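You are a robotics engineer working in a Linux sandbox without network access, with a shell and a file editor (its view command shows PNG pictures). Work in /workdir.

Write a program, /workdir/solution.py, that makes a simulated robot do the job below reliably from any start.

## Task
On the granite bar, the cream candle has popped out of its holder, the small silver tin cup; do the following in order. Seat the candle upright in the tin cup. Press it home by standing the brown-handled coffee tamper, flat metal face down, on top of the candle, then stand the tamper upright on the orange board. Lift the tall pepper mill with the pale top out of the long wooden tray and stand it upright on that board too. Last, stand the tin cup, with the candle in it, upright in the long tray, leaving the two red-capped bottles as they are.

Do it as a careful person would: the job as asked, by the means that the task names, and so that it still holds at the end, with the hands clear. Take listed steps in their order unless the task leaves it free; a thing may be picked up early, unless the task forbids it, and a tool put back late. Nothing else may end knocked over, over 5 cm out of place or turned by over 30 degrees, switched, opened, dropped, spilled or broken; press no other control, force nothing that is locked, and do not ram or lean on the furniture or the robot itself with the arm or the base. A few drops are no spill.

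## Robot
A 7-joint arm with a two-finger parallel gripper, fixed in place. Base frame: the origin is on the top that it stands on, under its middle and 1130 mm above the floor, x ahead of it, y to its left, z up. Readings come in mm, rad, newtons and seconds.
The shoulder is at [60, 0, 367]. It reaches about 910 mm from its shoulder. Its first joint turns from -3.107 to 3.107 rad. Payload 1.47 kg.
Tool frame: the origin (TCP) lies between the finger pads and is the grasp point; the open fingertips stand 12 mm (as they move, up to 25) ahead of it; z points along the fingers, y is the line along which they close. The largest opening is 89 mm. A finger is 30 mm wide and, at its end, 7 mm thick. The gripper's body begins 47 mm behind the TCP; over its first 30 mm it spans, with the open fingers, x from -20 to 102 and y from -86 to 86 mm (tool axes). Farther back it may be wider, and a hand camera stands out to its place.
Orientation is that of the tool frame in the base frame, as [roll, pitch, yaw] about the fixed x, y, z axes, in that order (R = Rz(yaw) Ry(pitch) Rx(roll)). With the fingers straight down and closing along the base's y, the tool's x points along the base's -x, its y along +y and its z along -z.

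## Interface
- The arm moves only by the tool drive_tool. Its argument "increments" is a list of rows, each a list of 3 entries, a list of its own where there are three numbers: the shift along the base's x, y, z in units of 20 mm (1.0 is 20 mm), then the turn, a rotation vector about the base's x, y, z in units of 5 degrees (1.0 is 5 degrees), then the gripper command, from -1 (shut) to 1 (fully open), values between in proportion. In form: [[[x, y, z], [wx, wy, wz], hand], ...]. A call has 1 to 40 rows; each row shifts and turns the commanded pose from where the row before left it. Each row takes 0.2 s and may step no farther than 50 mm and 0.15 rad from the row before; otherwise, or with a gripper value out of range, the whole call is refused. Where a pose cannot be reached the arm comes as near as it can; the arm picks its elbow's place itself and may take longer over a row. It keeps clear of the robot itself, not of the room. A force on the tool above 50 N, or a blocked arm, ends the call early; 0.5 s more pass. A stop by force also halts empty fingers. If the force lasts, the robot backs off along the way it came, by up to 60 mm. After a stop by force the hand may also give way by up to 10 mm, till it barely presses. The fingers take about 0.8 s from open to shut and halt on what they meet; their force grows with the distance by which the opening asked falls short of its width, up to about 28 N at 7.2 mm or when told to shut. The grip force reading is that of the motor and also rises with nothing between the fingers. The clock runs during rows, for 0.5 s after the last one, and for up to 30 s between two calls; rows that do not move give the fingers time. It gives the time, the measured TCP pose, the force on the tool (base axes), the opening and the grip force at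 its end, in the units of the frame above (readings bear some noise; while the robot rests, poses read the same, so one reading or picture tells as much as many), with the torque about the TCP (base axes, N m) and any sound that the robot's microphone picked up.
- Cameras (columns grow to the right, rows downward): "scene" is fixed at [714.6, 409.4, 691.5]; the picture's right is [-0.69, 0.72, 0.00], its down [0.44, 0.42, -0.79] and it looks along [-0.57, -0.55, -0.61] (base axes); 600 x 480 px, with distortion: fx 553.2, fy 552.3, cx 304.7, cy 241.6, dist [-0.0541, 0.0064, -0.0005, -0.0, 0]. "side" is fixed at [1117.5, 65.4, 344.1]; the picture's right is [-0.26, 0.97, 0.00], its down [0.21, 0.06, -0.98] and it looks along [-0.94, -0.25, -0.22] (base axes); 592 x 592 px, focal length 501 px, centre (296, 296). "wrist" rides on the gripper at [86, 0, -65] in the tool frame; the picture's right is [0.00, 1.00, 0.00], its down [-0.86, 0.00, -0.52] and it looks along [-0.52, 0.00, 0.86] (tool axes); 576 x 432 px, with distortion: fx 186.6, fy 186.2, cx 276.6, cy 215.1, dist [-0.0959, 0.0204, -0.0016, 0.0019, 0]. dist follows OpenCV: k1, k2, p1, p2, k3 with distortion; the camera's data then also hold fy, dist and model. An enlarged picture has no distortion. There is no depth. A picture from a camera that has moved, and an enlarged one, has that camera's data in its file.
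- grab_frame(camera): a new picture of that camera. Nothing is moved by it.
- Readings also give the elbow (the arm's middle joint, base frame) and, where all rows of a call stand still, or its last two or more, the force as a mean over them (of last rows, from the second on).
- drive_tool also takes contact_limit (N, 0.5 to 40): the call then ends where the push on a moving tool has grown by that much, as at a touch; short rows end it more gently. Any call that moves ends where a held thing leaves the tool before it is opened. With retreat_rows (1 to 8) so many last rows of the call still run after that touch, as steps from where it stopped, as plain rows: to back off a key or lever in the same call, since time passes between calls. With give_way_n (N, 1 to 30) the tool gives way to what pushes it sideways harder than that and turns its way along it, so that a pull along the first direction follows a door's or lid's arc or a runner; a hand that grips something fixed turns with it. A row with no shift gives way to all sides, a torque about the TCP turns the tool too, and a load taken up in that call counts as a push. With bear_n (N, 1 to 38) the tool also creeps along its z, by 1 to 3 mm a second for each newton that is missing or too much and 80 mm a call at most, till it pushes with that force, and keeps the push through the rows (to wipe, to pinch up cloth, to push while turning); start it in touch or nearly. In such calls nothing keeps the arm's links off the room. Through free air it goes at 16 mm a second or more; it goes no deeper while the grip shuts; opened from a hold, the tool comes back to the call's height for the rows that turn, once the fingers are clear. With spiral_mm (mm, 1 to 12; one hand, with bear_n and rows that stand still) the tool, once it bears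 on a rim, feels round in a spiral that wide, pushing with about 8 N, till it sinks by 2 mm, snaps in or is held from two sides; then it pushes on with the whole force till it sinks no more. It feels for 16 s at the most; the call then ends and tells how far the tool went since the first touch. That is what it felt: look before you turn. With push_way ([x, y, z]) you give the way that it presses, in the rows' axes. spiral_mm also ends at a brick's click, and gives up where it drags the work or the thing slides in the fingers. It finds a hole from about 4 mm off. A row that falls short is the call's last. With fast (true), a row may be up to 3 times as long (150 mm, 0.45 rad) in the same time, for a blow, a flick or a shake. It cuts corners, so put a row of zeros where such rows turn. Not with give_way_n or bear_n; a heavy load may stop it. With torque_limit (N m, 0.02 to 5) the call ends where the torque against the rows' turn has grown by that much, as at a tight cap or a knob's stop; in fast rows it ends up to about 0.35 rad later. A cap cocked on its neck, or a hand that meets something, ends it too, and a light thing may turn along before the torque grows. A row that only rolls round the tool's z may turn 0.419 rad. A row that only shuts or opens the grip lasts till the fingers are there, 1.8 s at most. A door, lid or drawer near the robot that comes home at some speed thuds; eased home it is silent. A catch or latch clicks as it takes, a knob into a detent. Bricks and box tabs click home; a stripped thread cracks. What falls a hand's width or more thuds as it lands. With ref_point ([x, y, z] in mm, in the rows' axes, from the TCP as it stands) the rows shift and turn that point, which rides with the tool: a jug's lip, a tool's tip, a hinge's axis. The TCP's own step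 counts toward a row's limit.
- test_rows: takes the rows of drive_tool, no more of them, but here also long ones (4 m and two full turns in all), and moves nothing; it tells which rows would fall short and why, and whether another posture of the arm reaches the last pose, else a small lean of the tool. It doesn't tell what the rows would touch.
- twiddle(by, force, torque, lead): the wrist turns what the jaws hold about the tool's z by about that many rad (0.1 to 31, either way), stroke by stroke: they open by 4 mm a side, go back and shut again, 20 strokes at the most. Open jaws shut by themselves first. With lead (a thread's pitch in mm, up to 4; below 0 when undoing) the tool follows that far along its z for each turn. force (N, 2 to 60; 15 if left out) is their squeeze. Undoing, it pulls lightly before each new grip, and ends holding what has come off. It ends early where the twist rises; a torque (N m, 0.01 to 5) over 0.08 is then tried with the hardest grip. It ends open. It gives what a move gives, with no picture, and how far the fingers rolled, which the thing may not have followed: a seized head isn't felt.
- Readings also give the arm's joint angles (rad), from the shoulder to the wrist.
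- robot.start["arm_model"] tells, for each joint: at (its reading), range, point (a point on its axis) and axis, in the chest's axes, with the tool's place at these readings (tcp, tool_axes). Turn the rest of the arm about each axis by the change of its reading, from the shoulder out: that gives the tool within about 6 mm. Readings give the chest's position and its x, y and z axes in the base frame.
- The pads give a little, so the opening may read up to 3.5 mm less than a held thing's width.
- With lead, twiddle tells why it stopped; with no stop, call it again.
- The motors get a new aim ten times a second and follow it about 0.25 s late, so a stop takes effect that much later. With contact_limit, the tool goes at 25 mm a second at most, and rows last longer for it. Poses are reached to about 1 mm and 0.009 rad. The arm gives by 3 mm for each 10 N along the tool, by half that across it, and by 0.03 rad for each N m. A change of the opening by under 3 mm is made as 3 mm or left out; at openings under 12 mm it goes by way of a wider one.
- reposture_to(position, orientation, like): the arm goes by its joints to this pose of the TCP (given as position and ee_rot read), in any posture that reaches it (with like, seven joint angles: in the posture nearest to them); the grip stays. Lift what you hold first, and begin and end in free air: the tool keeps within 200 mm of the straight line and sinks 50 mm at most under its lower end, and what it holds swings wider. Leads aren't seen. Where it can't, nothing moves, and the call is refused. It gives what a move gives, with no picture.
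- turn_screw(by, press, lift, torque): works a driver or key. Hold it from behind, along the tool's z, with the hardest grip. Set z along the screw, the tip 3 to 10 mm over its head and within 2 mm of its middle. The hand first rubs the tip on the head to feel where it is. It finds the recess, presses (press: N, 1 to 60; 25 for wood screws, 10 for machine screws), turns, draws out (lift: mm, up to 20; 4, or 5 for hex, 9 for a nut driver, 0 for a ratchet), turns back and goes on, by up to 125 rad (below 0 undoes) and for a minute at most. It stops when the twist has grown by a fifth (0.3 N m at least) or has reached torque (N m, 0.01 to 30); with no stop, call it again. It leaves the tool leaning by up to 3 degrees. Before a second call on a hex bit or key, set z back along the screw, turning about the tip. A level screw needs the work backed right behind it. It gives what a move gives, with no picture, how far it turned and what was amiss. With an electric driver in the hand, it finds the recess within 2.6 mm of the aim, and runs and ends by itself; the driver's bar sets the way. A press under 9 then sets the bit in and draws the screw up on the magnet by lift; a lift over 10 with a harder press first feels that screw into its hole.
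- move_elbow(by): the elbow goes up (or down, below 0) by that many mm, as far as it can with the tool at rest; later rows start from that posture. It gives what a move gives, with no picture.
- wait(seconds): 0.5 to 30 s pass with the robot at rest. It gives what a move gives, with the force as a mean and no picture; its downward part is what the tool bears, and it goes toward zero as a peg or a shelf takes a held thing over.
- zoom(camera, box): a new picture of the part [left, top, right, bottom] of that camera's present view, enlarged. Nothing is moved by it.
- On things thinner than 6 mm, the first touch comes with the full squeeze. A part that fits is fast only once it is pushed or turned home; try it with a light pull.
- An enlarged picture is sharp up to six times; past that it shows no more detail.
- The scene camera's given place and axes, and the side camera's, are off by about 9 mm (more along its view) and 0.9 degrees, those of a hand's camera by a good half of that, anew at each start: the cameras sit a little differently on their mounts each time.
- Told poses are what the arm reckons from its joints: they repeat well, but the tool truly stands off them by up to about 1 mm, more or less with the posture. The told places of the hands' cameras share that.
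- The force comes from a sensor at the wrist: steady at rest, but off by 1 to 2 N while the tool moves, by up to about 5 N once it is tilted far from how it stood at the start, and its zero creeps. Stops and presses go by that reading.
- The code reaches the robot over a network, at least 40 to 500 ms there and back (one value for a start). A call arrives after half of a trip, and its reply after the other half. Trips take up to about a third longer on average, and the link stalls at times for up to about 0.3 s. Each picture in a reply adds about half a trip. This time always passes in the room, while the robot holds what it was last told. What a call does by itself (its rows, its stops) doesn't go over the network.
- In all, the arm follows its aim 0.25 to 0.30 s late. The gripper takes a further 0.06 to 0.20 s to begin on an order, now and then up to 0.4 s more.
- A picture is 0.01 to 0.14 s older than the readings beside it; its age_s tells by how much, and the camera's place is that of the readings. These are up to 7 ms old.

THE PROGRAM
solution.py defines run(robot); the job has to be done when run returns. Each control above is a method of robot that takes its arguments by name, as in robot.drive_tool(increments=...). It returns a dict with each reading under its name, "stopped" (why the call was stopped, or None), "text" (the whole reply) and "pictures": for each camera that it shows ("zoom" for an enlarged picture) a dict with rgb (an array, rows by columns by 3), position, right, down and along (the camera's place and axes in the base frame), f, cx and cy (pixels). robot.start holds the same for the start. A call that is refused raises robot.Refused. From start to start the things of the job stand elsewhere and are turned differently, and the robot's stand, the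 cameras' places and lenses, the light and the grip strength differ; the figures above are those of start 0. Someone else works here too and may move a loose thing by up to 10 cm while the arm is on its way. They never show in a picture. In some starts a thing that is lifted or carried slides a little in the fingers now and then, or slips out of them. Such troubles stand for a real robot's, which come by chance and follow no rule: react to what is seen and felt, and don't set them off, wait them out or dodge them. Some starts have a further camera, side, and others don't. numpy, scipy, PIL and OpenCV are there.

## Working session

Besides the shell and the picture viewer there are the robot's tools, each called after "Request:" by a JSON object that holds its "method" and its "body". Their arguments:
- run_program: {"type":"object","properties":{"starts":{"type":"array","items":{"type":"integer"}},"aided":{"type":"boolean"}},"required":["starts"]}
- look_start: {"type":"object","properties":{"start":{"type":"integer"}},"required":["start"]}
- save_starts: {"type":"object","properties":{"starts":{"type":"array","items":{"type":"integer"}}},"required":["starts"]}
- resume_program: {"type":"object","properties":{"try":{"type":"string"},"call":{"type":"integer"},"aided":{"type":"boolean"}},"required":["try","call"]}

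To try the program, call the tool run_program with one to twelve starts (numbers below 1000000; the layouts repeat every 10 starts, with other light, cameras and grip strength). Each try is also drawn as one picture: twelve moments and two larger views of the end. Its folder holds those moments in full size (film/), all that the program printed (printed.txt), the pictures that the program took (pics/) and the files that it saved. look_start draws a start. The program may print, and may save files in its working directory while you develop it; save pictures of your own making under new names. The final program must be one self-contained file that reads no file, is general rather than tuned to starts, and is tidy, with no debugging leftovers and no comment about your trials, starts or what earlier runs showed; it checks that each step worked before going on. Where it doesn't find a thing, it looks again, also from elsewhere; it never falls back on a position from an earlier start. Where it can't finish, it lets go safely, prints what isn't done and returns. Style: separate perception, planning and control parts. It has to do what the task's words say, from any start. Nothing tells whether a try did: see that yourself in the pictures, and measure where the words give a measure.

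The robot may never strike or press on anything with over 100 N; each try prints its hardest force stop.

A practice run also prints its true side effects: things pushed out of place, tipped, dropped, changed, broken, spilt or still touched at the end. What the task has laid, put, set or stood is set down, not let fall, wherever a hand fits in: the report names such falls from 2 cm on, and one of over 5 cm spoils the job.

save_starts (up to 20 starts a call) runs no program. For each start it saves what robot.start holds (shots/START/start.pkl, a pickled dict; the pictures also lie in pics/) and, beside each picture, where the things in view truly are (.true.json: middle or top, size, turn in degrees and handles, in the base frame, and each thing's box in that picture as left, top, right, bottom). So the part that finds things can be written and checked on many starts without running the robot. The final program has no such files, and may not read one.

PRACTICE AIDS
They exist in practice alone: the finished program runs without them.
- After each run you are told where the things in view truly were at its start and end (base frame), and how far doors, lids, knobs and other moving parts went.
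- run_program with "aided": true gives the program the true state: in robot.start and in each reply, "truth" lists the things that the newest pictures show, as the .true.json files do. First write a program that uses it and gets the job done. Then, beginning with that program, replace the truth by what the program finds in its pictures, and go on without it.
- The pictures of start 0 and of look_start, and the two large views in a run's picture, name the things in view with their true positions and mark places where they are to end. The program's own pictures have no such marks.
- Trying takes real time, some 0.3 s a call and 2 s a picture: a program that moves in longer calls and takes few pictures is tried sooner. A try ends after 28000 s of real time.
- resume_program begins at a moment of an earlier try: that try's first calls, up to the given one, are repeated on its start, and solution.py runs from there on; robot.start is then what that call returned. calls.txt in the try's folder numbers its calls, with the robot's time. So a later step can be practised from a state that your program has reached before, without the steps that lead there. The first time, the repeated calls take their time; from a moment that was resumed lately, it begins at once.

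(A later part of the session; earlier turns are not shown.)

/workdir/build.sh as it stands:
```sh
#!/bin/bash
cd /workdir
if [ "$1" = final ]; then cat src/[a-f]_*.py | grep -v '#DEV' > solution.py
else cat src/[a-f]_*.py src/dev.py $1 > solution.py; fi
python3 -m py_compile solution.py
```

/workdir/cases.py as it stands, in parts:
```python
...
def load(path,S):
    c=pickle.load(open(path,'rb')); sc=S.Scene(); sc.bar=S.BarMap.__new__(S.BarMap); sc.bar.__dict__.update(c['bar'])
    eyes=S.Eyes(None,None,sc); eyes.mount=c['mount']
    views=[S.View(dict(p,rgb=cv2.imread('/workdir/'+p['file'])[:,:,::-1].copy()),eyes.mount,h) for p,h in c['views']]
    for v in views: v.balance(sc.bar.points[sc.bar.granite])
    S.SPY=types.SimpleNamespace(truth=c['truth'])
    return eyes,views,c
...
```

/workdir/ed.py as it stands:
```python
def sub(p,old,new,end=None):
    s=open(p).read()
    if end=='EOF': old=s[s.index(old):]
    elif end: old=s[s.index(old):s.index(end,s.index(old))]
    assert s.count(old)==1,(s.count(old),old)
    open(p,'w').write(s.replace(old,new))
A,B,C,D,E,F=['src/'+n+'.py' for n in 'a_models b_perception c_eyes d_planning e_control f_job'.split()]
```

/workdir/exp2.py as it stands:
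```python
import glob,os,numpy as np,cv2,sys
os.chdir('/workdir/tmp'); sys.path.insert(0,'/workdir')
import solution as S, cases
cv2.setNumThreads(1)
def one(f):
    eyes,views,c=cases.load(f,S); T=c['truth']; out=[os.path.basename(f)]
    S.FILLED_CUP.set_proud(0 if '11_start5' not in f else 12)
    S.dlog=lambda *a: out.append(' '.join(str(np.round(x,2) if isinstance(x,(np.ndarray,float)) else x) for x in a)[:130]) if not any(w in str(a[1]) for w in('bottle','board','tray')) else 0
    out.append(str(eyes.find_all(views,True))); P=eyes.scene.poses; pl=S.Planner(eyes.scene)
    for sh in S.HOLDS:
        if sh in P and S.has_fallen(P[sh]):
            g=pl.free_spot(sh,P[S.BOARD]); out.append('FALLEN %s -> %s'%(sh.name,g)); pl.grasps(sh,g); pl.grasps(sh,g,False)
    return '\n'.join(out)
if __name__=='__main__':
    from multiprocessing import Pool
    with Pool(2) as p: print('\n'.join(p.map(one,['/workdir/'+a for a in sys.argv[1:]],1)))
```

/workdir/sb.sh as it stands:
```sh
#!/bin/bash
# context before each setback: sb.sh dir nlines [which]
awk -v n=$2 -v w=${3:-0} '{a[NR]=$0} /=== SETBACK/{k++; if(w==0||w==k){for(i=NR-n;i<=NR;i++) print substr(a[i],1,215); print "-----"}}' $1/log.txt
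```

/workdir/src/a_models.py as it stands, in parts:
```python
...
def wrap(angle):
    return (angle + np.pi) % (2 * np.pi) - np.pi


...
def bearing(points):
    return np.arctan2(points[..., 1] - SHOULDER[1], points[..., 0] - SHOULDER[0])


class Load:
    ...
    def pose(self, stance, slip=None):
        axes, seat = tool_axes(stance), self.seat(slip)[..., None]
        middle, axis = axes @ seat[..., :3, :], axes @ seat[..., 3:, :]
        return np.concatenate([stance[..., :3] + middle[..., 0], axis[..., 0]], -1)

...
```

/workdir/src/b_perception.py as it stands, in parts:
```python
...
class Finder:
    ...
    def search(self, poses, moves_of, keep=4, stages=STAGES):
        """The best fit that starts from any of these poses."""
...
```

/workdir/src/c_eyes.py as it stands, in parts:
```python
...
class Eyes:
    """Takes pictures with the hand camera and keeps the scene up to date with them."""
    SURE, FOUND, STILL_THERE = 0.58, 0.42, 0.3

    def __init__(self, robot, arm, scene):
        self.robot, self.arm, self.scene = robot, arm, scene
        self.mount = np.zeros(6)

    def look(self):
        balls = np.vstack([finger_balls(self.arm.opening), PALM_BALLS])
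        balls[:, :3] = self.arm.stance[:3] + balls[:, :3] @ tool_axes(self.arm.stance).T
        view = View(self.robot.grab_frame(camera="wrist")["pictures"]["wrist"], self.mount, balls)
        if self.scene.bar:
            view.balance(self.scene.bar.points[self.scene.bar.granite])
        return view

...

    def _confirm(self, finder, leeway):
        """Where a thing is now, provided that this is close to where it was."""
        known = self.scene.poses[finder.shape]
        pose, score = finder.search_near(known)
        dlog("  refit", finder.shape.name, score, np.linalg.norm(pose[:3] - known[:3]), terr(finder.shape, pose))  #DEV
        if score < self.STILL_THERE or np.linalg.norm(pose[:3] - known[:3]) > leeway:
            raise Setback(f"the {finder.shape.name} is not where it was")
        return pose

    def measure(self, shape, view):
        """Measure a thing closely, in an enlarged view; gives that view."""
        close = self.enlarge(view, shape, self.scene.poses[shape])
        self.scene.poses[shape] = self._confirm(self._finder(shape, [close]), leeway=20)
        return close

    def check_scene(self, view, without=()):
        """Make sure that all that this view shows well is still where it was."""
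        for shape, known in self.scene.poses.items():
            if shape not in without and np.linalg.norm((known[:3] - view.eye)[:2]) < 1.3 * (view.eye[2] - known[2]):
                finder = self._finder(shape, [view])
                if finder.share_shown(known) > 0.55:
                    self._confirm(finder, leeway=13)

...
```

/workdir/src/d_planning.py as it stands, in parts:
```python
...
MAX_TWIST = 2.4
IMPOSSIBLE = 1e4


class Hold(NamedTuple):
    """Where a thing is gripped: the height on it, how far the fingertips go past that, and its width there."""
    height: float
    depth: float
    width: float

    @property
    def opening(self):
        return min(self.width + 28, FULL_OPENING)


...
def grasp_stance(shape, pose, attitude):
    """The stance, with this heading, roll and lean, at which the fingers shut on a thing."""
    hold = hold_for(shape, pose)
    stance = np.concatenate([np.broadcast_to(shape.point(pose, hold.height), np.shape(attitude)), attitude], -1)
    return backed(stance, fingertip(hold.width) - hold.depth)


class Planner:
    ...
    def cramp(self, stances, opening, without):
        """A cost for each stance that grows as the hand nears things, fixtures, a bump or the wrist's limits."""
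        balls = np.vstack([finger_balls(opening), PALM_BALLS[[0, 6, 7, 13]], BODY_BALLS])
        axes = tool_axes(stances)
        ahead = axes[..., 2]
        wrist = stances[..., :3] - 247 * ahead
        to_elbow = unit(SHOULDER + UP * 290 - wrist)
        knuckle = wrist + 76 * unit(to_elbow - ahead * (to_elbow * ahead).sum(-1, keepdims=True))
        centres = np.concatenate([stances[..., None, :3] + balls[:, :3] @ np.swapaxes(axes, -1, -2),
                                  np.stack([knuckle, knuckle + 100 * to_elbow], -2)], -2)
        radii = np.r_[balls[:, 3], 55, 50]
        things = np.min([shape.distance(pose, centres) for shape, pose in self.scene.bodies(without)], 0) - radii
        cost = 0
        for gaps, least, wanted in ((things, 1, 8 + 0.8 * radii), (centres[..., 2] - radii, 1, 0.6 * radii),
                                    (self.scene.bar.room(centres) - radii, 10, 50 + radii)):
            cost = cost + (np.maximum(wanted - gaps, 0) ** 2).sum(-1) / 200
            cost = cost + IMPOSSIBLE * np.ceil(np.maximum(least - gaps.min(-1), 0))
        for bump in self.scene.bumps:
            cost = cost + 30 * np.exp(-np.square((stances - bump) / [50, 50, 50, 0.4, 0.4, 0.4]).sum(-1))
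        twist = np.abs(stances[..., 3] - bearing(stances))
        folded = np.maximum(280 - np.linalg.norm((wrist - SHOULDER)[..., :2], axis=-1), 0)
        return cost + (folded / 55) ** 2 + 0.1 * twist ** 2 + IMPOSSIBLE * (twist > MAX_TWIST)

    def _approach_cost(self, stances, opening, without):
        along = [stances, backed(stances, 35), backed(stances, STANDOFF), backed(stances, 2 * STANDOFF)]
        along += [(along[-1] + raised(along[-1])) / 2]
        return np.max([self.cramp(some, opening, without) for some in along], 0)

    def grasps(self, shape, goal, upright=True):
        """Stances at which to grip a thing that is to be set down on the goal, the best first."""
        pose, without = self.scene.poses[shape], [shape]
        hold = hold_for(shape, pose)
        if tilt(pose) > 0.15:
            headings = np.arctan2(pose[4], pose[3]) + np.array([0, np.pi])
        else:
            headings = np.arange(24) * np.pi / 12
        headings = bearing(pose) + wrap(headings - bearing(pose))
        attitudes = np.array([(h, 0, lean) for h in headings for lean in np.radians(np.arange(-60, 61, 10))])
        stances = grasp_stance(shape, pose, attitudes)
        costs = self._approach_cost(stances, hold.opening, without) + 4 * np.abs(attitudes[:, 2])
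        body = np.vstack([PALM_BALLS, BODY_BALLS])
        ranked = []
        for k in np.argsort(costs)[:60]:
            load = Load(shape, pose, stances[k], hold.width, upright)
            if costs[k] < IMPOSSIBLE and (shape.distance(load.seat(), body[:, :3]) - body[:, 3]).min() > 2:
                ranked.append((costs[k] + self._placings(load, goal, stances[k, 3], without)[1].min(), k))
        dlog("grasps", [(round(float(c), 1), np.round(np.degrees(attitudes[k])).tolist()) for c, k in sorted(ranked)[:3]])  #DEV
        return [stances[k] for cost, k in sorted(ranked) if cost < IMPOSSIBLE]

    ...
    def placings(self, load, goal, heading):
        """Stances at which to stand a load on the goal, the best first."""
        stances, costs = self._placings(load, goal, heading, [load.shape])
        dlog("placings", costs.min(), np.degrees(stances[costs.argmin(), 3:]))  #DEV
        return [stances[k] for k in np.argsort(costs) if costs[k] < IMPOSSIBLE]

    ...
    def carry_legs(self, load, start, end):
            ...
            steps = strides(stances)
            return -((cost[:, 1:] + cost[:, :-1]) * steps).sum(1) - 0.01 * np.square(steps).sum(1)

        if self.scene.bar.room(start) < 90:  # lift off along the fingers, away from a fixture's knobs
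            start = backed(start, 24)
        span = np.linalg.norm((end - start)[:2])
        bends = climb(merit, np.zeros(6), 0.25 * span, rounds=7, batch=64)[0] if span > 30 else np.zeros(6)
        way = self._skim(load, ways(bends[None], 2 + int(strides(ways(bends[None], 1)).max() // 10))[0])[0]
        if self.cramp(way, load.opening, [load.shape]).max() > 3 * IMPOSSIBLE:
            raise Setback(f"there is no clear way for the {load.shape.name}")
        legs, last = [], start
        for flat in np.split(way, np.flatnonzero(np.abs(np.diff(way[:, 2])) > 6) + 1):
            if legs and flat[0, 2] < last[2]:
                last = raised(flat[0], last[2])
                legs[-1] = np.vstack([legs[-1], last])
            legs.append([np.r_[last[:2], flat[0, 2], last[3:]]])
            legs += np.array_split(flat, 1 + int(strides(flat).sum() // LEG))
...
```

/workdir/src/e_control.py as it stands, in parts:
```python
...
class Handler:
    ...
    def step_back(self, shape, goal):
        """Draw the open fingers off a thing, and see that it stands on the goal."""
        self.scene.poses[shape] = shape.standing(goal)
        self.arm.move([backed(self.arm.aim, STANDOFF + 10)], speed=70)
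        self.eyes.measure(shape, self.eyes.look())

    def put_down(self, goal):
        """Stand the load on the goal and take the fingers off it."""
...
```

Request:
{"method": "run_program", "body": {"starts": [3,20,21,22,24,25,26,28,29], "aided": true}}

```text
start 3: the program ran to its end; ended at 378 s after 197 calls; force stops 0; side effects: none; picture: runs/012_start3/film.png
truly, at the start (base frame, mm): candle middle [391.0, -143.0, 35.0], turned -54.0 degrees; tin cup middle [132.0, -199.0, 25.0], turned 60.0 degrees; tamper middle [371.0, 182.0, 43.0], turned 143.0 degrees; orange board middle [340.0, -10.0, 2.0], turned 90.0 degrees; pepper pot middle [274.0, -374.0, 136.0], turned -93.0 degrees; wooden tray middle [270.0, -480.0, 31.0], turned 90.0 degrees; microwave power dial middle [398.0, 321.0, 212.0], turned to 180.0 degrees (shut 0.0, open 180.0); microwave timer dial middle [398.0, 321.0, 106.0], turned to -0.0 degrees (shut 0.0, open 300.0)
truly, at the end (base frame, mm): candle middle [274.0, -395.0, 52.0], turned 21.0 degrees; tin cup middle [273.0, -395.0, 38.0], turned 136.0 degrees; tamper middle [430.0, 24.0, 47.0], turned 144.0 degrees; orange board middle [340.0, -10.0, 2.0], turned 90.0 degrees; pepper pot middle [315.0, -11.0, 128.0], turned -93.0 degrees; wooden tray middle [270.0, -481.0, 31.0], turned 90.0 degrees; microwave power dial middle [398.0, 321.0, 212.0], turned to 180.0 degrees (shut 0.0, open 180.0); microwave timer dial middle [398.0, 321.0, 106.0], turned to -0.0 degrees (shut 0.0, open 300.0); microwave door middle [159.0, 348.0, 154.0], turned to 0.0 degrees (shut 0.0, open 100.0); tea box middle [365.0, 500.0, 375.0], turned 10.0 degrees; rice packet middle [173.0, 490.0, 384.0], turned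 0.0 degrees; dark plate middle [125.0, 490.0, 303.0], turned 90.0 degrees; salt packet middle [90.0, 490.0, 384.0], turned 0.0 degrees
truly, parts that move: microwave power dial turns from 0 (shut) to 180 (open) degrees: 180 at the start, 180 to 180 on the way, 180 at the end; microwave timer dial turns from 0 (shut) to 300 (open) degrees: -0 at the start, -0 to -0 on the way, -0 at the end; microwave door turns from 0 (shut) to 100 (open) degrees: 0 at the start, 0 to 0 on the way, 0 at the end; bottle cooler right lid slides from 0 (shut) to 470 (open) mm: 0 at the start, 0 to 0 on the way, 0 at the end; bottle cooler left lid slides from 0 (shut) to 470 (open) mm: 460 at the start, 460 to 460 on the way, 460 at the end; microwave turntable turns from 0 (shut) to 90 (open) degrees: 0 at the start, 0 to 0 on the way, 0 at the end
The job is done.

start 20: the program ran to its end; ended at 346 s after 182 calls; force stops 0; side effects: none; picture: runs/012_start20/film.png
truly, at the start (base frame, mm): candle middle [435.0, -144.0, 35.0], turned -54.0 degrees; tin cup middle [219.0, -171.0, 25.0], turned -12.0 degrees; tamper middle [371.0, 135.0, 43.0], turned 56.0 degrees; orange board middle [340.0, -10.0, 2.0], turned 90.0 degrees; pepper pot middle [271.0, -400.0, 136.0], turned 90.0 degrees; wooden tray middle [270.0, -480.0, 31.0], turned 90.0 degrees; vinegar bottle middle [271.0, -495.0, 130.0], turned -105.0 degrees; vinegar bottle middle [271.0, -575.0, 130.0], turned -143.0 degrees; straw mat middle [301.0, -468.0, 2.0], its own corners [[403.0, -703.0, 2.0], [401.0, -246.0, 2.0], [204.0, -237.0, 2.0], [206.0, -694.0, 2.0]], 100% lying open
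truly, at the end (base frame, mm): candle middle [270.0, -394.0, 51.0], turned -24.0 degrees; tin cup middle [270.0, -394.0, 38.0], turned 18.0 degrees; tamper middle [431.0, 25.0, 47.0], turned 57.0 degrees; orange board middle [340.0, -10.0, 2.0], turned 90.0 degrees; pepper pot middle [320.0, -10.0, 128.0], turned 90.0 degrees; wooden tray middle [270.0, -481.0, 31.0], turned 90.0 degrees; microwave power dial middle [398.0, 321.0, 212.0], turned to 180.0 degrees (shut 0.0, open 180.0); microwave timer dial middle [398.0, 321.0, 106.0], turned to -0.0 degrees (shut 0.0, open 300.0); microwave door middle [159.0, 348.0, 154.0], turned to 0.0 degrees (shut 0.0, open 100.0); tea box middle [365.0, 500.0, 375.0], turned 10.0 degrees; rice packet middle [173.0, 490.0, 384.0], turned 0.0 degrees; dark plate middle [125.0, 490.0, 303.0], turned 90.0 degrees; salt packet middle [90.0, 490.0, 384.0], turned 0.0 degrees
truly, parts that move: microwave power dial turns from 0 (shut) to 180 (open) degrees: 180 at the start, 180 to 180 on the way, 180 at the end; microwave timer dial turns from 0 (shut) to 300 (open) degrees: -0 at the start, -0 to -0 on the way, -0 at the end; microwave door turns from 0 (shut) to 100 (open) degrees: 0 at the start, 0 to 0 on the way, 0 at the end; bottle cooler right lid slides from 0 (shut) to 470 (open) mm: 0 at the start, 0 to 0 on the way, 0 at the end; bottle cooler left lid slides from 0 (shut) to 470 (open) mm: 460 at the start, 460 to 460 on the way, 460 at the end; microwave turntable turns from 0 (shut) to 90 (open) degrees: 0 at the start, 0 to 0 on the way, 0 at the end
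The job is done.

start 21: the program ran to its end; ended at 480 s after 211 calls; force stops 0; side effects: none; picture: runs/012_start21/film.png
truly, at the start (base frame, mm): candle middle [466.0, -248.0, 35.0], turned 126.0 degrees; tin cup middle [118.0, -263.0, 25.0], turned 137.0 degrees; tamper middle [418.0, 211.0, 43.0], turned 102.0 degrees; orange board middle [294.0, 11.0, 2.0], turned -71.0 degrees; pepper pot middle [271.0, -400.0, 136.0], turned 90.0 degrees; wooden tray middle [270.0, -480.0, 31.0], turned 90.0 degrees; vinegar bottle middle [271.0, -495.0, 130.0], turned -105.0 degrees; straw mat middle [301.0, -468.0, 2.0], its own corners [[403.0, -703.0, 2.0], [401.0, -246.0, 2.0], [204.0, -237.0, 2.0], [206.0, -694.0, 2.0]], 100% lying open; vinegar bottle middle [271.0, -575.0, 130.0], turned -143.0 degrees
truly, at the end (base frame, mm): candle middle [272.0, -395.0, 51.0], turned -173.0 degrees; tin cup middle [272.0, -395.0, 38.0], turned -162.0 degrees; tamper middle [369.0, 76.0, 47.0], turned 103.0 degrees; orange board middle [294.0, 11.0, 2.0], turned -71.0 degrees; pepper pot middle [264.0, 1.0, 128.0], turned 105.0 degrees; wooden tray middle [270.0, -481.0, 31.0], turned 90.0 degrees; microwave power dial middle [398.0, 321.0, 212.0], turned to 180.0 degrees (shut 0.0, open 180.0); microwave timer dial middle [398.0, 321.0, 106.0], turned to -0.0 degrees (shut 0.0, open 300.0); microwave door middle [159.0, 348.0, 154.0], turned to 0.0 degrees (shut 0.0, open 100.0); rice packet middle [173.0, 490.0, 384.0], turned 0.0 degrees; dark plate middle [125.0, 490.0, 303.0], turned 90.0 degrees; salt packet middle [90.0, 490.0, 384.0], turned 0.0 degrees
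truly, parts that move: microwave power dial turns from 0 (shut) to 180 (open) degrees: 180 at the start, 180 to 180 on the way, 180 at the end; microwave timer dial turns from 0 (shut) to 300 (open) degrees: -0 at the start, -0 to -0 on the way, -0 at the end; microwave door turns from 0 (shut) to 100 (open) degrees: 0 at the start, 0 to 0 on the way, 0 at the end; bottle cooler left lid slides from 0 (shut) to 470 (open) mm: 460 at the start, 460 to 460 on the way, 460 at the end; bottle cooler right lid slides from 0 (shut) to 470 (open) mm: 0 at the start, 0 to 0 on the way, 0 at the end; microwave turntable turns from 0 (shut) to 90 (open) degrees: 0 at the start, 0 to 0 on the way, 0 at the end
The job is done.

start 22: the program ran to its end; ended at 371 s after 209 calls; force stops 0; side effects: none; picture: runs/012_start22/film.png
truly, at the start (base frame, mm): candle middle [442.0, -283.0, 35.0], turned -21.0 degrees; tin cup middle [108.0, -209.0, 25.0], turned 178.0 degrees; tamper middle [377.0, 188.0, 43.0], turned -125.0 degrees; orange board middle [340.0, -10.0, 2.0], turned 90.0 degrees; pepper pot middle [271.0, -400.0, 136.0], turned 90.0 degrees; wooden tray middle [270.0, -480.0, 31.0], turned 90.0 degrees; vinegar bottle middle [271.0, -495.0, 130.0], turned -105.0 degrees; vinegar bottle middle [271.0, -575.0, 130.0], turned -143.0 degrees; straw mat middle [301.0, -468.0, 2.0], its own corners [[403.0, -703.0, 2.0], [401.0, -246.0, 2.0], [204.0, -237.0, 2.0], [206.0, -694.0, 2.0]], 100% lying open
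truly, at the end (base frame, mm): candle middle [272.0, -394.0, 52.0], turned 69.0 degrees; tin cup middle [272.0, -394.0, 38.0], turned -92.0 degrees; tamper middle [430.0, 25.0, 47.0], turned -124.0 degrees; orange board middle [340.0, -10.0, 2.0], turned 90.0 degrees; pepper pot middle [315.0, -11.0, 128.0], turned 90.0 degrees; wooden tray middle [270.0, -481.0, 31.0], turned 90.0 degrees; microwave power dial middle [398.0, 321.0, 212.0], turned to 180.0 degrees (shut 0.0, open 180.0); microwave timer dial middle [398.0, 321.0, 106.0], turned to -0.0 degrees (shut 0.0, open 300.0); microwave door middle [159.0, 348.0, 154.0], turned to 0.0 degrees (shut 0.0, open 100.0); tea box middle [365.0, 500.0, 375.0], turned 10.0 degrees; rice packet middle [173.0, 490.0, 384.0], turned 0.0 degrees; dark plate middle [125.0, 490.0, 303.0], turned 90.0 degrees; salt packet middle [90.0, 490.0, 384.0], turned 0.0 degrees
truly, parts that move: microwave power dial turns from 0 (shut) to 180 (open) degrees: 180 at the start, 180 to 180 on the way, 180 at the end; microwave timer dial turns from 0 (shut) to 300 (open) degrees: -0 at the start, -0 to -0 on the way, -0 at the end; microwave door turns from 0 (shut) to 100 (open) degrees: 0 at the start, 0 to 0 on the way, 0 at the end; bottle cooler left lid slides from 0 (shut) to 470 (open) mm: 460 at the start, 460 to 460 on the way, 460 at the end; bottle cooler right lid slides from 0 (shut) to 470 (open) mm: 0 at the start, 0 to 0 on the way, 0 at the end; microwave turntable turns from 0 (shut) to 90 (open) degrees: 0 at the start, 0 to 0 on the way, 0 at the end
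The job is done.

start 24: the program ran to its end; ended at 534 s after 254 calls; force stops 0; side effects: none; picture: runs/012_start24/film.png
truly, at the start (base frame, mm): candle middle [462.0, -231.0, 35.0], turned -142.0 degrees; tin cup middle [123.0, -215.0, 25.0], turned -8.0 degrees; tamper middle [439.0, 240.0, 43.0], turned 75.0 degrees; orange board middle [310.0, 10.0, 2.0], turned -61.0 degrees; pepper pot middle [271.0, -400.0, 136.0], turned 90.0 degrees; wooden tray middle [270.0, -480.0, 31.0], turned 90.0 degrees; vinegar bottle middle [271.0, -495.0, 130.0], turned -105.0 degrees; vinegar bottle middle [271.0, -575.0, 130.0], turned -143.0 degrees; straw mat middle [301.0, -468.0, 2.0], its own corners [[403.0, -703.0, 2.0], [401.0, -246.0, 2.0], [204.0, -237.0, 2.0], [206.0, -694.0, 2.0]], 100% lying open; napkin dispenser middle [290.0, -825.0, 75.0], turned 0.0 degrees
truly, at the end (base frame, mm): candle middle [273.0, -394.0, 51.0], turned -83.0 degrees; tin cup middle [273.0, -394.0, 38.0], turned 52.0 degrees; tamper middle [368.0, 84.0, 47.0], turned 83.0 degrees; orange board middle [310.0, 10.0, 2.0], turned -61.0 degrees; pepper pot middle [275.0, -12.0, 128.0], turned 90.0 degrees; wooden tray middle [270.0, -482.0, 31.0], turned 90.0 degrees; microwave power dial middle [399.0, 320.0, 212.0], turned to 180.0 degrees (shut 0.0, open 180.0); microwave timer dial middle [399.0, 320.0, 106.0], turned to -0.0 degrees (shut 0.0, open 300.0); microwave door middle [159.0, 348.0, 154.0], turned to 0.0 degrees (shut 0.0, open 100.0); tea box middle [365.0, 500.0, 375.0], turned 10.0 degrees; rice packet middle [173.0, 490.0, 384.0], turned 0.0 degrees; dark plate middle [125.0, 490.0, 303.0], turned 90.0 degrees; salt packet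 middle [90.0, 490.0, 384.0], turned 0.0 degrees
truly, parts that move: microwave power dial turns from 0 (shut) to 180 (open) degrees: 180 at the start, 180 to 180 on the way, 180 at the end; microwave timer dial turns from 0 (shut) to 300 (open) degrees: -0 at the start, -0 to -0 on the way, -0 at the end; microwave door turns from 0 (shut) to 100 (open) degrees: 0 at the start, 0 to 0 on the way, 0 at the end; bottle cooler right lid slides from 0 (shut) to 470 (open) mm: 0 at the start, 0 to 0 on the way, 0 at the end; bottle cooler left lid slides from 0 (shut) to 470 (open) mm: 460 at the start, 460 to 460 on the way, 460 at the end; microwave turntable turns from 0 (shut) to 90 (open) degrees: 0 at the start, 0 to 0 on the way, 0 at the end
Setback: the hand finds no clear way to where it is needed
Setback: the tamper is not where it was
The job is done.

start 25: the program ran to its end; ended at 491 s after 225 calls; force stops 0; side effects: none; picture: runs/012_start25/film.png
truly, at the start (base frame, mm): candle middle [455.0, -35.0, 35.0], turned 132.0 degrees; tin cup middle [347.0, -58.0, 25.0], turned 41.0 degrees; tamper middle [380.0, 380.0, 43.0], turned -55.0 degrees; orange board middle [282.0, 175.0, 2.0], turned 83.0 degrees; pepper pot middle [271.0, -300.0, 136.0], turned 90.0 degrees; wooden tray middle [270.0, -380.0, 31.0], turned 90.0 degrees; microwave power dial middle [398.0, 421.0, 212.0], turned to 180.0 degrees (shut 0.0, open 180.0); microwave timer dial middle [398.0, 421.0, 106.0], turned to -0.0 degrees (shut 0.0, open 300.0); microwave door middle [159.0, 448.0, 154.0], turned to 0.0 degrees (shut 0.0, open 100.0); dark plate middle [125.0, 590.0, 303.0], turned 90.0 degrees
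truly, at the end (base frame, mm): candle middle [272.0, -295.0, 52.0], turned 132.0 degrees; tin cup middle [272.0, -295.0, 38.0], turned 41.0 degrees; tamper middle [223.0, 220.0, 47.0], turned -15.0 degrees; orange board middle [282.0, 175.0, 2.0], turned 83.0 degrees; pepper pot middle [336.0, 172.0, 128.0], turned 87.0 degrees; wooden tray middle [270.0, -381.0, 31.0], turned 90.0 degrees; microwave power dial middle [398.0, 421.0, 212.0], turned to 180.0 degrees (shut 0.0, open 180.0); microwave door middle [159.0, 448.0, 154.0], turned to 0.0 degrees (shut 0.0, open 100.0); microwave timer dial middle [398.0, 421.0, 106.0], turned to -0.0 degrees (shut 0.0, open 300.0); rice packet middle [173.0, 590.0, 384.0], turned 0.0 degrees; dark plate middle [125.0, 590.0, 303.0], turned 90.0 degrees; salt packet middle [90.0, 590.0, 384.0], turned 0.0 degrees
truly, parts that move: microwave power dial turns from 0 (shut) to 180 (open) degrees: 180 at the start, 180 to 180 on the way, 180 at the end; microwave timer dial turns from 0 (shut) to 300 (open) degrees: -0 at the start, -0 to -0 on the way, -0 at the end; microwave door turns from 0 (shut) to 100 (open) degrees: 0 at the start, 0 to 0 on the way, 0 at the end; bottle cooler right lid slides from 0 (shut) to 470 (open) mm: 0 at the start, 0 to 0 on the way, 0 at the end; bottle cooler left lid slides from 0 (shut) to 470 (open) mm: 460 at the start, 460 to 460 on the way, 460 at the end; microwave turntable turns from 0 (shut) to 90 (open) degrees: 0 at the start, 0 to 0 on the way, 0 at the end
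Setback: the tamper slid in the fingers
The job is done.

start 26: the program ran to its end; ended at 412 s after 190 calls; force stops 0; side effects: none; picture: runs/012_start26/film.png
truly, at the start (base frame, mm): candle middle [465.0, -220.0, 35.0], turned 107.0 degrees; tin cup middle [192.0, -146.0, 25.0], turned -100.0 degrees; tamper middle [400.0, 214.0, 43.0], turned -135.0 degrees; orange board middle [300.0, 26.0, 2.0], turned -94.0 degrees; pepper pot middle [271.0, -400.0, 136.0], turned 90.0 degrees; wooden tray middle [270.0, -480.0, 31.0], turned 90.0 degrees; microwave power dial middle [398.0, 321.0, 212.0], turned to 180.0 degrees (shut 0.0, open 180.0); microwave timer dial middle [398.0, 321.0, 106.0], turned to -0.0 degrees (shut 0.0, open 300.0)
truly, at the end (base frame, mm): candle middle [273.0, -395.0, 51.0], turned 167.0 degrees; tin cup middle [272.0, -395.0, 38.0], turned -25.0 degrees; tamper middle [395.0, 57.0, 47.0], turned -135.0 degrees; orange board middle [300.0, 26.0, 2.0], turned -94.0 degrees; pepper pot middle [279.0, 33.0, 128.0], turned 104.0 degrees; wooden tray middle [270.0, -481.0, 31.0], turned 90.0 degrees; microwave power dial middle [398.0, 321.0, 212.0], turned to 180.0 degrees (shut 0.0, open 180.0); microwave timer dial middle [398.0, 321.0, 106.0], turned to -0.0 degrees (shut 0.0, open 300.0); microwave door middle [159.0, 348.0, 154.0], turned to 0.0 degrees (shut 0.0, open 100.0); tea box middle [365.0, 500.0, 375.0], turned 10.0 degrees; rice packet middle [173.0, 490.0, 384.0], turned 0.0 degrees; dark plate middle [125.0, 490.0, 303.0], turned 90.0 degrees; salt packet middle [90.0, 490.0, 384.0], turned 0.0 degrees
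truly, parts that move: microwave power dial turns from 0 (shut) to 180 (open) degrees: 180 at the start, 180 to 180 on the way, 180 at the end; microwave timer dial turns from 0 (shut) to 300 (open) degrees: -0 at the start, -0 to -0 on the way, -0 at the end; microwave door turns from 0 (shut) to 100 (open) degrees: 0 at the start, 0 to 0 on the way, 0 at the end; bottle cooler right lid slides from 0 (shut) to 470 (open) mm: 0 at the start, 0 to 0 on the way, 0 at the end; bottle cooler left lid slides from 0 (shut) to 470 (open) mm: 460 at the start, 460 to 460 on the way, 460 at the end; microwave turntable turns from 0 (shut) to 90 (open) degrees: 0 at the start, 0 to 0 on the way, 0 at the end
The job is done.

start 28: the program ran to its end; ended at 371 s after 194 calls; force stops 0; side effects: none; picture: runs/012_start28/film.png
truly, at the start (base frame, mm): candle middle [436.0, -45.0, 35.0], turned 154.0 degrees; tin cup middle [302.0, -95.0, 25.0], turned -176.0 degrees; tamper middle [390.0, 316.0, 43.0], turned 131.0 degrees; orange board middle [340.0, 90.0, 2.0], turned 90.0 degrees; pepper pot middle [271.0, -300.0, 136.0], turned 90.0 degrees; wooden tray middle [270.0, -380.0, 31.0], turned 90.0 degrees; vinegar bottle middle [271.0, -395.0, 130.0], turned -105.0 degrees
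truly, at the end (base frame, mm): candle middle [272.0, -296.0, 51.0], turned 168.0 degrees; tin cup middle [272.0, -296.0, 38.0], turned -161.0 degrees; tamper middle [430.0, 126.0, 47.0], turned 129.0 degrees; orange board middle [340.0, 90.0, 2.0], turned 90.0 degrees; pepper pot middle [270.0, 105.0, 128.0], turned 90.0 degrees; wooden tray middle [270.0, -381.0, 31.0], turned 90.0 degrees; microwave power dial middle [398.0, 421.0, 212.0], turned to 180.0 degrees (shut 0.0, open 180.0); microwave door middle [159.0, 448.0, 154.0], turned to 0.0 degrees (shut 0.0, open 100.0); microwave timer dial middle [398.0, 421.0, 106.0], turned to -0.0 degrees (shut 0.0, open 300.0); rice packet middle [173.0, 590.0, 384.0], turned 0.0 degrees; dark plate middle [125.0, 590.0, 303.0], turned 90.0 degrees; salt packet middle [90.0, 590.0, 384.0], turned 0.0 degrees
truly, parts that move: microwave power dial turns from 0 (shut) to 180 (open) degrees: 180 at the start, 180 to 180 on the way, 180 at the end; microwave timer dial turns from 0 (shut) to 300 (open) degrees: -0 at the start, -0 to -0 on the way, -0 at the end; microwave door turns from 0 (shut) to 100 (open) degrees: 0 at the start, 0 to 0 on the way, 0 at the end; bottle cooler right lid slides from 0 (shut) to 470 (open) mm: 0 at the start, 0 to 0 on the way, 0 at the end; bottle cooler left lid slides from 0 (shut) to 470 (open) mm: 460 at the start, 460 to 460 on the way, 460 at the end; microwave turntable turns from 0 (shut) to 90 (open) degrees: 0 at the start, 0 to 0 on the way, 0 at the end
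The job is done.

start 29: the program ran to its end; ended at 563 s after 280 calls; force stops 0; side effects: none; picture: runs/012_start29/film.png
truly, at the start (base frame, mm): candle middle [417.0, -36.0, 35.0], turned -32.0 degrees; tin cup middle [273.0, -3.0, 25.0], turned -9.0 degrees; tamper middle [400.0, 431.0, 43.0], turned 30.0 degrees; orange board middle [284.0, 197.0, 2.0], turned 111.0 degrees; pepper pot middle [271.0, -250.0, 136.0], turned 90.0 degrees; wooden tray middle [270.0, -330.0, 31.0], turned 90.0 degrees; vinegar bottle middle [271.0, -345.0, 130.0], turned -105.0 degrees; vinegar bottle middle [271.0, -425.0, 130.0], turned -143.0 degrees; straw mat middle [301.0, -318.0, 2.0], its own corners [[403.0, -553.0, 2.0], [401.0, -96.0, 2.0], [204.0, -87.0, 2.0], [206.0, -544.0, 2.0]], 100% lying open
truly, at the end (base frame, mm): candle middle [274.0, -245.0, 52.0], turned -15.0 degrees; tin cup middle [274.0, -245.0, 38.0], turned 5.0 degrees; tamper middle [359.0, 263.0, 47.0], turned 74.0 degrees; orange board middle [284.0, 197.0, 2.0], turned 111.0 degrees; pepper pot middle [267.0, 193.0, 128.0], turned 88.0 degrees; wooden tray middle [270.0, -332.0, 31.0], turned 90.0 degrees; microwave power dial middle [398.0, 471.0, 212.0], turned to 180.0 degrees (shut 0.0, open 180.0); microwave door middle [159.0, 498.0, 154.0], turned to 0.0 degrees (shut 0.0, open 100.0); microwave timer dial middle [398.0, 471.0, 106.0], turned to -0.0 degrees (shut 0.0, open 300.0); rice packet middle [173.0, 640.0, 384.0], turned 0.0 degrees; dark plate middle [125.0, 640.0, 303.0], turned 90.0 degrees; salt packet middle [90.0, 640.0, 384.0], turned 0.0 degrees
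truly, parts that move: microwave power dial turns from 0 (shut) to 180 (open) degrees: 180 at the start, 180 to 180 on the way, 180 at the end; microwave timer dial turns from 0 (shut) to 300 (open) degrees: -0 at the start, -0 to -0 on the way, -0 at the end; microwave door turns from 0 (shut) to 100 (open) degrees: 0 at the start, 0 to 0 on the way, 0 at the end; bottle cooler right lid slides from 0 (shut) to 470 (open) mm: 0 at the start, 0 to 0 on the way, 0 at the end; bottle cooler left lid slides from 0 (shut) to 470 (open) mm: 460 at the start, 460 to 460 on the way, 460 at the end; microwave turntable turns from 0 (shut) to 90 (open) degrees: 0 at the start, 0 to 0 on the way, 0 at the end
Setback: the candle slid in the fingers
Setback: the tamper slid in the fingers
The job is done.
```

```bash
cd /workdir && grep -c "=== touch" runs/012*/log.txt | tr '\n' ' '; echo; grep -h -E "^proud|^pressed" runs/012*/log.txt | tr '\n' ';'; echo; ./sb.sh runs/012_start24 8 1 | cut -c1-170; grep -h "^grasps" runs/012_start24/log.txt | cut -c1-120
```

```text
runs/012_start20/log.txt:0 runs/012_start21/log.txt:0 runs/012_start22/log.txt:0 runs/012_start24/log.txt:0 runs/012_start25/log.txt:0 runs/012_start26/log.txt:0 runs/012_start28/log.txt:0 runs/012_start29/log.txt:2 runs/012_start3/log.txt:0 
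proud 12.7;pressed 19.74 0;proud 13.1;pressed 18.09 0;proud 7.1;pressed 23.21 0;proud 11.79;pressed 16.58 0;proud 12.05;pressed 12.76 0;proud 13.26;pressed 17.92 0;proud 8.14;pressed 14.63 0;proud 11.94;pressed 20.56 0;proud 15.85;pressed 17.19 0;
  refit candle 0.75 0.83 ERR [-1.4  1.2  0. ]
 #30 move_e 0 {'by': 150} t 93.4 [506.6, -256.6, 350.0] F [0.0, -0.3, 0.2] w 72.1 0.0 ['out of reach, approached as far as the arm can: row 1']
 #31 drive_ 10  t 96.2 [483.9, -243.9, 143.4] F [0.1, -0.2, 0.0] w 72.1 0.0 
  refit candle 0.71 0.77 ERR [-0.8  1.2  0. ]
 #34 move_e 0 {'by': 150} t 98.2 [484.1, -243.9, 143.8] F [0.0, -0.2, 0.0] w 72.1 0.0 ['out of reach, approached as far as the arm can: row 1']
 #35 drive_ 18 {'contact_limit': 6.0} t 102.6 [462.2, -230.3, 72.3] F [0.1, -0.2, 0.1] w 72.1 0.1 
 #36 drive_ 1  t 104.8 [462.1, -230.5, 72.3] F [0.07, -0.3, 0.12] w 43.5 22.0 
placings 10002.21 [-45.09   0.    20.11]
=== SETBACK the hand finds no clear way to where it is needed
-----
grasps [(3.2, [-30.0, 0.0, 20.0]), (3.3, [-15.0, 0.0, 20.0]), (5.5, [-30.0, 0.0, -20.0])]
grasps [(3.1, [-45.0, 0.0, 20.0]), (3.2, [-30.0, 0.0, 20.0]), (3.3, [-15.0, 0.0, 20.0])]
grasps [(2.1, [-45.0, 0.0, 20.0]), (2.1, [-30.0, 0.0, 20.0]), (2.2, [-60.0, 0.0, 20.0])]
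grasps [(3.7, [-75.0, 0.0, 30.0]), (3.8, [-90.0, 0.0, 30.0]), (4.2, [-60.0, 0.0, 30.0])]
grasps [(1.2, [-30.0, 0.0, 10.0]), (1.2, [-45.0, 0.0, 10.0]), (1.3, [-60.0, 0.0, 10.0])]
grasps [(3.2, [-30.0, 0.0, 20.0]), (3.3, [-45.0, 0.0, 20.0]), (3.3, [-60.0, 0.0, 20.0])]
```

```bash
cd /workdir && grep -B4 -A2 "=== touch" runs/012_start29/log.txt | cut -c1-140; for s in 25 29; do grep -m1 -A24 "STEP press" runs/012_start$s/log.txt | grep -E "drive_" | tail -3 | cut -c1-120; done; python3 - <<'E'
from ed import *
sub(D,'''        return [stances[k] for k in np.argsort(costs) if costs[k] < IMPOSSIBLE]''','''        return [stances[k] for k in np.argsort(costs) if costs[k] < HOPELESS]''')
sub(D,'.max() > 3 * IMPOSSIBLE:','.max() > HOPELESS:')
sub(D,'IMPOSSIBLE = 1e4\n','IMPOSSIBLE = 1e4  # the cost of each mm by which the hand lacks its least gap\nHOPELESS = 4 * IMPOSSIBLE  # with a thing in hand, a plan is given up only from this cost on\n')
E
python3 - <<'E'
import pickle,glob,numpy as np
for d in sorted(glob.glob('/workdir/runs/012*')):
    rec=pickle.load(open(d+'/rec.pkl','rb'))
    mt={n:max(r[3][n]['tilt'] for r in rec if n in r[3]) for n in('candle','tin cup','tamper','pepper pot')}
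    F=[np.linalg.norm(r[2]['ft_force']) for r in rec if isinstance(r[2],dict) and 'ft_force' in r[2] and 'bear_n' not in r[1]]
    snd=[l for r in rec if isinstance(r[2],dict) for l in r[2]['text'].split('\n') if 'sound' in l or 'heard' in l]
    print(d[-7:],mt,'maxF %.1f'%max(F),snd[:3])
E
```

```text
load candle [0. 0. 0.] 0.88 ERR [-0.6 -0.1 -0.8]
 #40 drive_ 8 {'contact_limit': 2.5} t 121.9 [375.6, -27.0, 91.5] F [0.4, -0.1, -1.7] w 43.5 23.9 ['stopped in row 5: the force on the tool 
      T candle [375.0, -27.0, 35.0] 0
      T tin cup [220.0, 4.0, 25.0] 0
=== touch
load candle [16.72  0.1   0.04] 0.82 ERR [-0.5 -0.   0.4]
=== SETBACK the candle slid in the fingers
--
load tamper [ 0.14 -0.14 -0.39] 0.92 ERR [ 0.2  0.7 -0.5]
 #112 move_e 0 {'by': 150} t 253.7 [402.7, 421.8, 83.6] F [-0.1, 0.0, -3.1] w 39.3 23.9 ['out of reach, approached as far as the arm can: ro
 #113 drive_ 9 {'contact_limit': 2.5} t 257.9 [358.9, 359.8, 86.0] F [0.2, -0.8, -2.5] w 39.6 23.8 ['stopped in row 8: the force on the tool
      T tamper [359.0, 360.0, 43.0] 0
=== touch
load tamper [15.91 -0.91 -0.39] 0.69 ERR [ 0.6 -1.4  1.4]
=== SETBACK the tamper slid in the fingers
 #67 drive_ 4  t 174.7 [382.1, 371.1, 84.6] F [-0.4, 0.1, 0.1] w 39.2 21.5 
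 #69 drive_ 1  t 176.3 [382.2, 371.1, 84.7] F [-0.25, -0.1, 0.19] w 39.2 21.8 
 #72 drive_ 4  t 179.4 [384.8, 359.3, 98.2] F [-0.1, 0.1, -3.4] w 39.2 21.4 
 #106 drive_ 1  t 247.9 [399.6, 433.5, 68.2] F [-0.46, -0.08, 0.58] w 39.3 23.8 
 #110 drive_ 4  t 251.9 [402.9, 421.5, 83.3] F [-0.4, -0.1, -3.5] w 39.3 24.5 
 #113 drive_ 9 {'contact_limit': 2.5} t 257.9 [358.9, 359.8, 86.0] F [0.2, -0.8, -2.5] w 39.6 23.8 ['stopped in row 8: t
start20 {'candle': 2, 'tin cup': 0, 'tamper': 2, 'pepper pot': 1} maxF 4.1 []
start21 {'candle': 1, 'tin cup': 0, 'tamper': 1, 'pepper pot': 0} maxF 3.7 []
start22 {'candle': 2, 'tin cup': 0, 'tamper': 2, 'pepper pot': 1} maxF 6.0 []
start24 {'candle': 1, 'tin cup': 0, 'tamper': 1, 'pepper pot': 0} maxF 3.5 []
start25 {'candle': 0, 'tin cup': 0, 'tamper': 0, 'pepper pot': 1} maxF 3.5 []
start26 {'candle': 5, 'tin cup': 5, 'tamper': 2, 'pepper pot': 0} maxF 3.3 []
start28 {'candle': 1, 'tin cup': 0, 'tamper': 1, 'pepper pot': 1} maxF 3.8 []
start29 {'candle': 1, 'tin cup': 0, 'tamper': 1, 'pepper pot': 1} maxF 5.2 []
_start3 {'candle': 2, 'tin cup': 0, 'tamper': 6, 'pepper pot': 0} maxF 3.6 []
```

```bash
cd /workdir && python3 - <<'E'
import glob,re,collections,numpy as np
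Z=collections.defaultdict(list);W=collections.defaultdict(list)
for f in glob.glob('runs/01[02]_*/log.txt')+glob.glob('runs/009*/log.txt')+glob.glob('runs/011_start[2-7]/log.txt'):
    calls={int(l.split()[0]):l.split()[-1] for l in open(f.replace('log.txt','calls.txt')) if l.split() and l.split()[0].isdigit()}
    L=open(f).read().split('\n')
    for i,l in enumerate(L):
        m=re.match(r'  refit (.*?) (-?[0-9.]+) ([0-9.]+) ERR \[(.*)\]',l)
        if not m: continue
        err=np.linalg.norm([float(x) for x in m[4].split()][:2])
        nxt=next((x for x in L[i+1:] if x.startswith(' #') or x.startswith('  refit')),'')
        z=nxt.startswith(' #') and calls.get(int(nxt.split()[0][1:])-1)=='zoom'
        (Z if z else W)[m[1]].append((float(m[2]),float(m[3]),err))
for n,D in(('zoom',Z),('wide',W)):
    for k,v in D.items():
        v=np.array(v); print(n,k,len(v),'low scores',np.sort(v[:,0])[:6],'shift',np.sort(v[:,1])[-4:].round(1),'err',np.sort(v[:,2])[-4:].round(1))
E
```

```text
zoom tin cup 35 low scores [0.74 0.74 0.75 0.76 0.77 0.77] shift [4.6 4.8 5.  5.1] err [1.5 2.1 2.8 3.2]
zoom candle 35 low scores [0.13 0.6  0.68 0.71 0.71 0.73] shift [1.5 2.  2.5 4.9] err [ 1.5  2.   2.7 63.1]
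zoom cup with the candle 117 low scores [0.32 0.38 0.45 0.49 0.5  0.5 ] shift [7.2 7.4 8.3 8.3] err [6.6 7.6 8.7 8.7]
zoom tamper 93 low scores [0.05 0.09 0.42 0.55 0.56 0.56] shift [ 6.6  6.9 10.7 60.8] err [ 2.2  2.2 54.5 72. ]
zoom pepper mill 53 low scores [0.34 0.48 0.54 0.55 0.55 0.56] shift [2.2 2.5 2.8 6.6] err [2.2 2.2 2.3 2.9]
wide orange board 308 low scores [0.66 0.66 0.69 0.69 0.69 0.69] shift [4.1 4.3 4.5 5.1] err [4.5 4.8 4.8 5. ]
wide pepper mill 68 low scores [0.41 0.5  0.51 0.53 0.54 0.54] shift [3.7 4.  4.6 5.7] err [4.3 4.4 4.6 6.4]
wide candle 35 low scores [0.69 0.72 0.72 0.73 0.73 0.73] shift [1.7 1.8 1.8 2.1] err [1.8 1.9 1.9 2.1]
wide tin cup 100 low scores [0.41 0.46 0.47 0.47 0.48 0.5 ] shift [3.6 3.7 3.7 4.6] err [3.5 3.5 5.1 5.9]
wide tamper 162 low scores [0.43 0.43 0.44 0.44 0.44 0.44] shift [4.7 5.1 5.2 5.6] err [5.  5.5 5.6 6. ]
wide cup with the candle 349 low scores [0.32 0.34 0.34 0.34 0.35 0.35] shift [8.5 9.  9.  9.5] err [5.3 5.4 5.7 6.8]
wide long tray 168 low scores [0.58 0.6  0.6  0.6  0.61 0.61] shift [5.1 5.1 5.1 5.1] err [5.2 5.4 5.7 6.2]
```

```bash
cd /workdir && cat > tmp/lowz.py <<'E'
import glob,re,collections,numpy as np,sys
for f in sorted(sum([glob.glob(a+'/log.txt') for a in sys.argv[1:]],[])):
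    calls={int(l.split()[0]):l.split()[-1] for l in open(f.replace('log.txt','calls.txt')) if l.split() and l.split()[0].isdigit()}
    L=open(f).read().split('\n'); step=''
    for i,l in enumerate(L):
        if l.startswith('=== STEP'): step=l[9:25]
        if l.startswith(' #') and '[' in l: pos=re.search(r't [0-9.]+ (\[.*?\])',l); pos=pos and pos[1]
        m=re.match(r'  refit (.*?) (-?[0-9.]+) ([0-9.]+) ERR \[(.*)\]',l)
        if not m: continue
        err=np.linalg.norm([float(x) for x in m[4].split()][:2])
        nxt=next((x for x in L[i+1:] if x.startswith(' #') or x.startswith('  refit')),'')
        z=nxt.startswith(' #') and calls.get(int(nxt.split()[0][1:])-1)=='zoom'
        if err<30 and (z and (float(m[2])<0.5 or err>4.5) or not z and float(m[2])<0.37): print(f[5:-8],'Z' if z else 'w',nxt.split()[0],step,pos,m[1][:8],m[2],m[3],round(err,1))
E
python3 tmp/lowz.py runs/009* runs/010* runs/012* runs/011_start[2-7]
```

```text
009_start3 Z #64 press the candle [133.1, -200.5, 219.3] cup with 0.45 8.33 8.7
009_start5 Z #55 press the candle [344.2, -57.8, 148.3] cup with 0.32 7.42 8.7
009_start6 w #83 press the candle [256.0, -87.2, 111.6] cup with 0.36 5.79 4.3
009_start6 w #85 press the candle [249.3, -93.3, 111.5] cup with 0.35 6.07 4.8
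009_start6 w refit stand the pepper [281.3, -405.8, 296.8] cup with 0.34 5.26 6.8
010_start10 w #63 press the candle [419.6, 122.4, 350.1] cup with 0.32 6.07 4.3
010_start10 Z #144 stand the pepper [320.1, -8.8, 301.2] pepper m 0.48 1.21 0.7
010_start4 Z #105 press the candle [120.1, -217.6, 219.9] cup with 0.49 6.29 4.4
011_start2 Z #142 press the candle [402.2, -141.0, 137.6] tamper 0.42 2.88 2.1
011_start3 Z #61 press the candle [131.8, -199.3, 218.4] cup with 0.52 8.31 7.6
011_start3 Z #170 stand the pepper [273.0, -233.1, 284.7] pepper m 0.34 2.12 2.9
011_start4 Z #61 press the candle [123.8, -216.9, 219.7] cup with 0.5 7.24 6.6
011_start5 w #115 press the candle [365.5, 15.8, 162.3] cup with 0.34 0.94 0.5
011_start6 w #92 press the candle [220.9, -68.4, 163.6] cup with 0.34 5.89 4.7
011_start6 Z #162 stand the cup wi [214.1, -140.0, 109.8] cup with 0.38 2.88 1.1
012_start20 w #62 press the candle [419.0, 123.1, 349.8] cup with 0.35 2.47 2.1
012_start26 w #82 press the candle [249.0, -87.6, 124.9] cup with 0.35 0.66 0.3
012_start26 w #84 press the candle [242.5, -94.3, 124.8] cup with 0.36 2.7 2.2
```

```bash
cd /workdir && grep -h -B1 "SETBACK.*not where" runs/0{09,10,12}*/log.txt | grep refit | cut -c1-60 | tr '\n' ';'; python3 - <<'E'
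from ed import *
sub(C,'SURE, FOUND, STILL_THERE = 0.58, 0.42, 0.3','SURE, FOUND, STILL_THERE = 0.58, 0.42, 0.28')
sub(C,'def _confirm(self, finder, leeway):','def _confirm(self, finder, leeway, least_score):')
sub(C,'if score < self.STILL_THERE or np','if score < least_score or np')
sub(C,'def measure(self, shape, view):','def measure(self, shape, view, least_score=STILL_THERE):')
sub(C,'[close]), leeway=20)','[close]), 20, least_score)')
sub(C,'self._confirm(finder, leeway=13)','self._confirm(finder, 13, self.STILL_THERE)')
sub(E,'''        self.eyes.measure(shape, self.eyes.look())

    def put_down''','''        self.eyes.measure(shape, self.eyes.look(), Eyes.FOUND)

    def put_down''')
sub(D,'IMPOSSIBLE = 1e4  #','TOO_CLOSE = 1e4  # the cost of each mm by which the hand lacks its least gap\nIMPOSSIBLE = 4 * TOO_CLOSE\n','\n\nclass Hold')
sub(D,'cost + IMPOSSIBLE * np.ceil','cost + TOO_CLOSE * np.ceil')
s=open(D).read().replace('HOPELESS','IMPOSSIBLE'); open(D,'w').write(s)
sub(D,'''            headings = np.arctan2(pose[4], pose[3]) + np.array([0, np.pi])''','''            headings, rolls = np.arctan2(pose[4], pose[3]) + np.array([0, np.pi]), np.radians([-20, -10, 0, 10, 20])
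        else:
            headings, rolls = np.arange(24) * np.pi / 12, [0]
        headings = bearing(pose) + wrap(headings - bearing(pose))
        attitudes = np.array(list(itertools.product(headings, rolls, np.radians(np.arange(-60, 61, 10)))))
        stances = grasp_stance(shape, pose, attitudes)
        costs = self._approach_cost(stances, hold.opening, without) + np.abs(attitudes) @ [0, 20, 4]
''','        body = np.vstack')
sub(D,'for k in np.argsort(costs)[:60]:','for k in np.argsort(costs)[:80]:')
E
python3 exp2.py tmp/cases/011_start4_214.pkl tmp/cases/011_start7_169.pkl | grep -E "FALLEN|grasps"; ./build.sh src/t_drop.py
```

```text
  refit cup with the candle 0.59 9.01 ERR [-0.5 -0.5  0.3];  refit candle 0.13 4.86 ERR [  1.2 -63.1   0. ];  refit tamper 0.61 10.68 ERR [ 0.5 -1.2 -0.5];  refit tamper 0.05 6.88 ERR [57.7 43.1 -0.5];  refit tamper 0.55 60.78 ERR [-0.3  0.1 -0.5];  refit tamper 0.09 6.58 ERR [ 50.4 -20.7  -0.5];FALLEN pepper mill -> [299.30156868  -0.15093707   4.        ]
grasps []
grasps []
FALLEN tamper -> [369.77792971 -40.86879812   0.        ]
grasps []
grasps []
```

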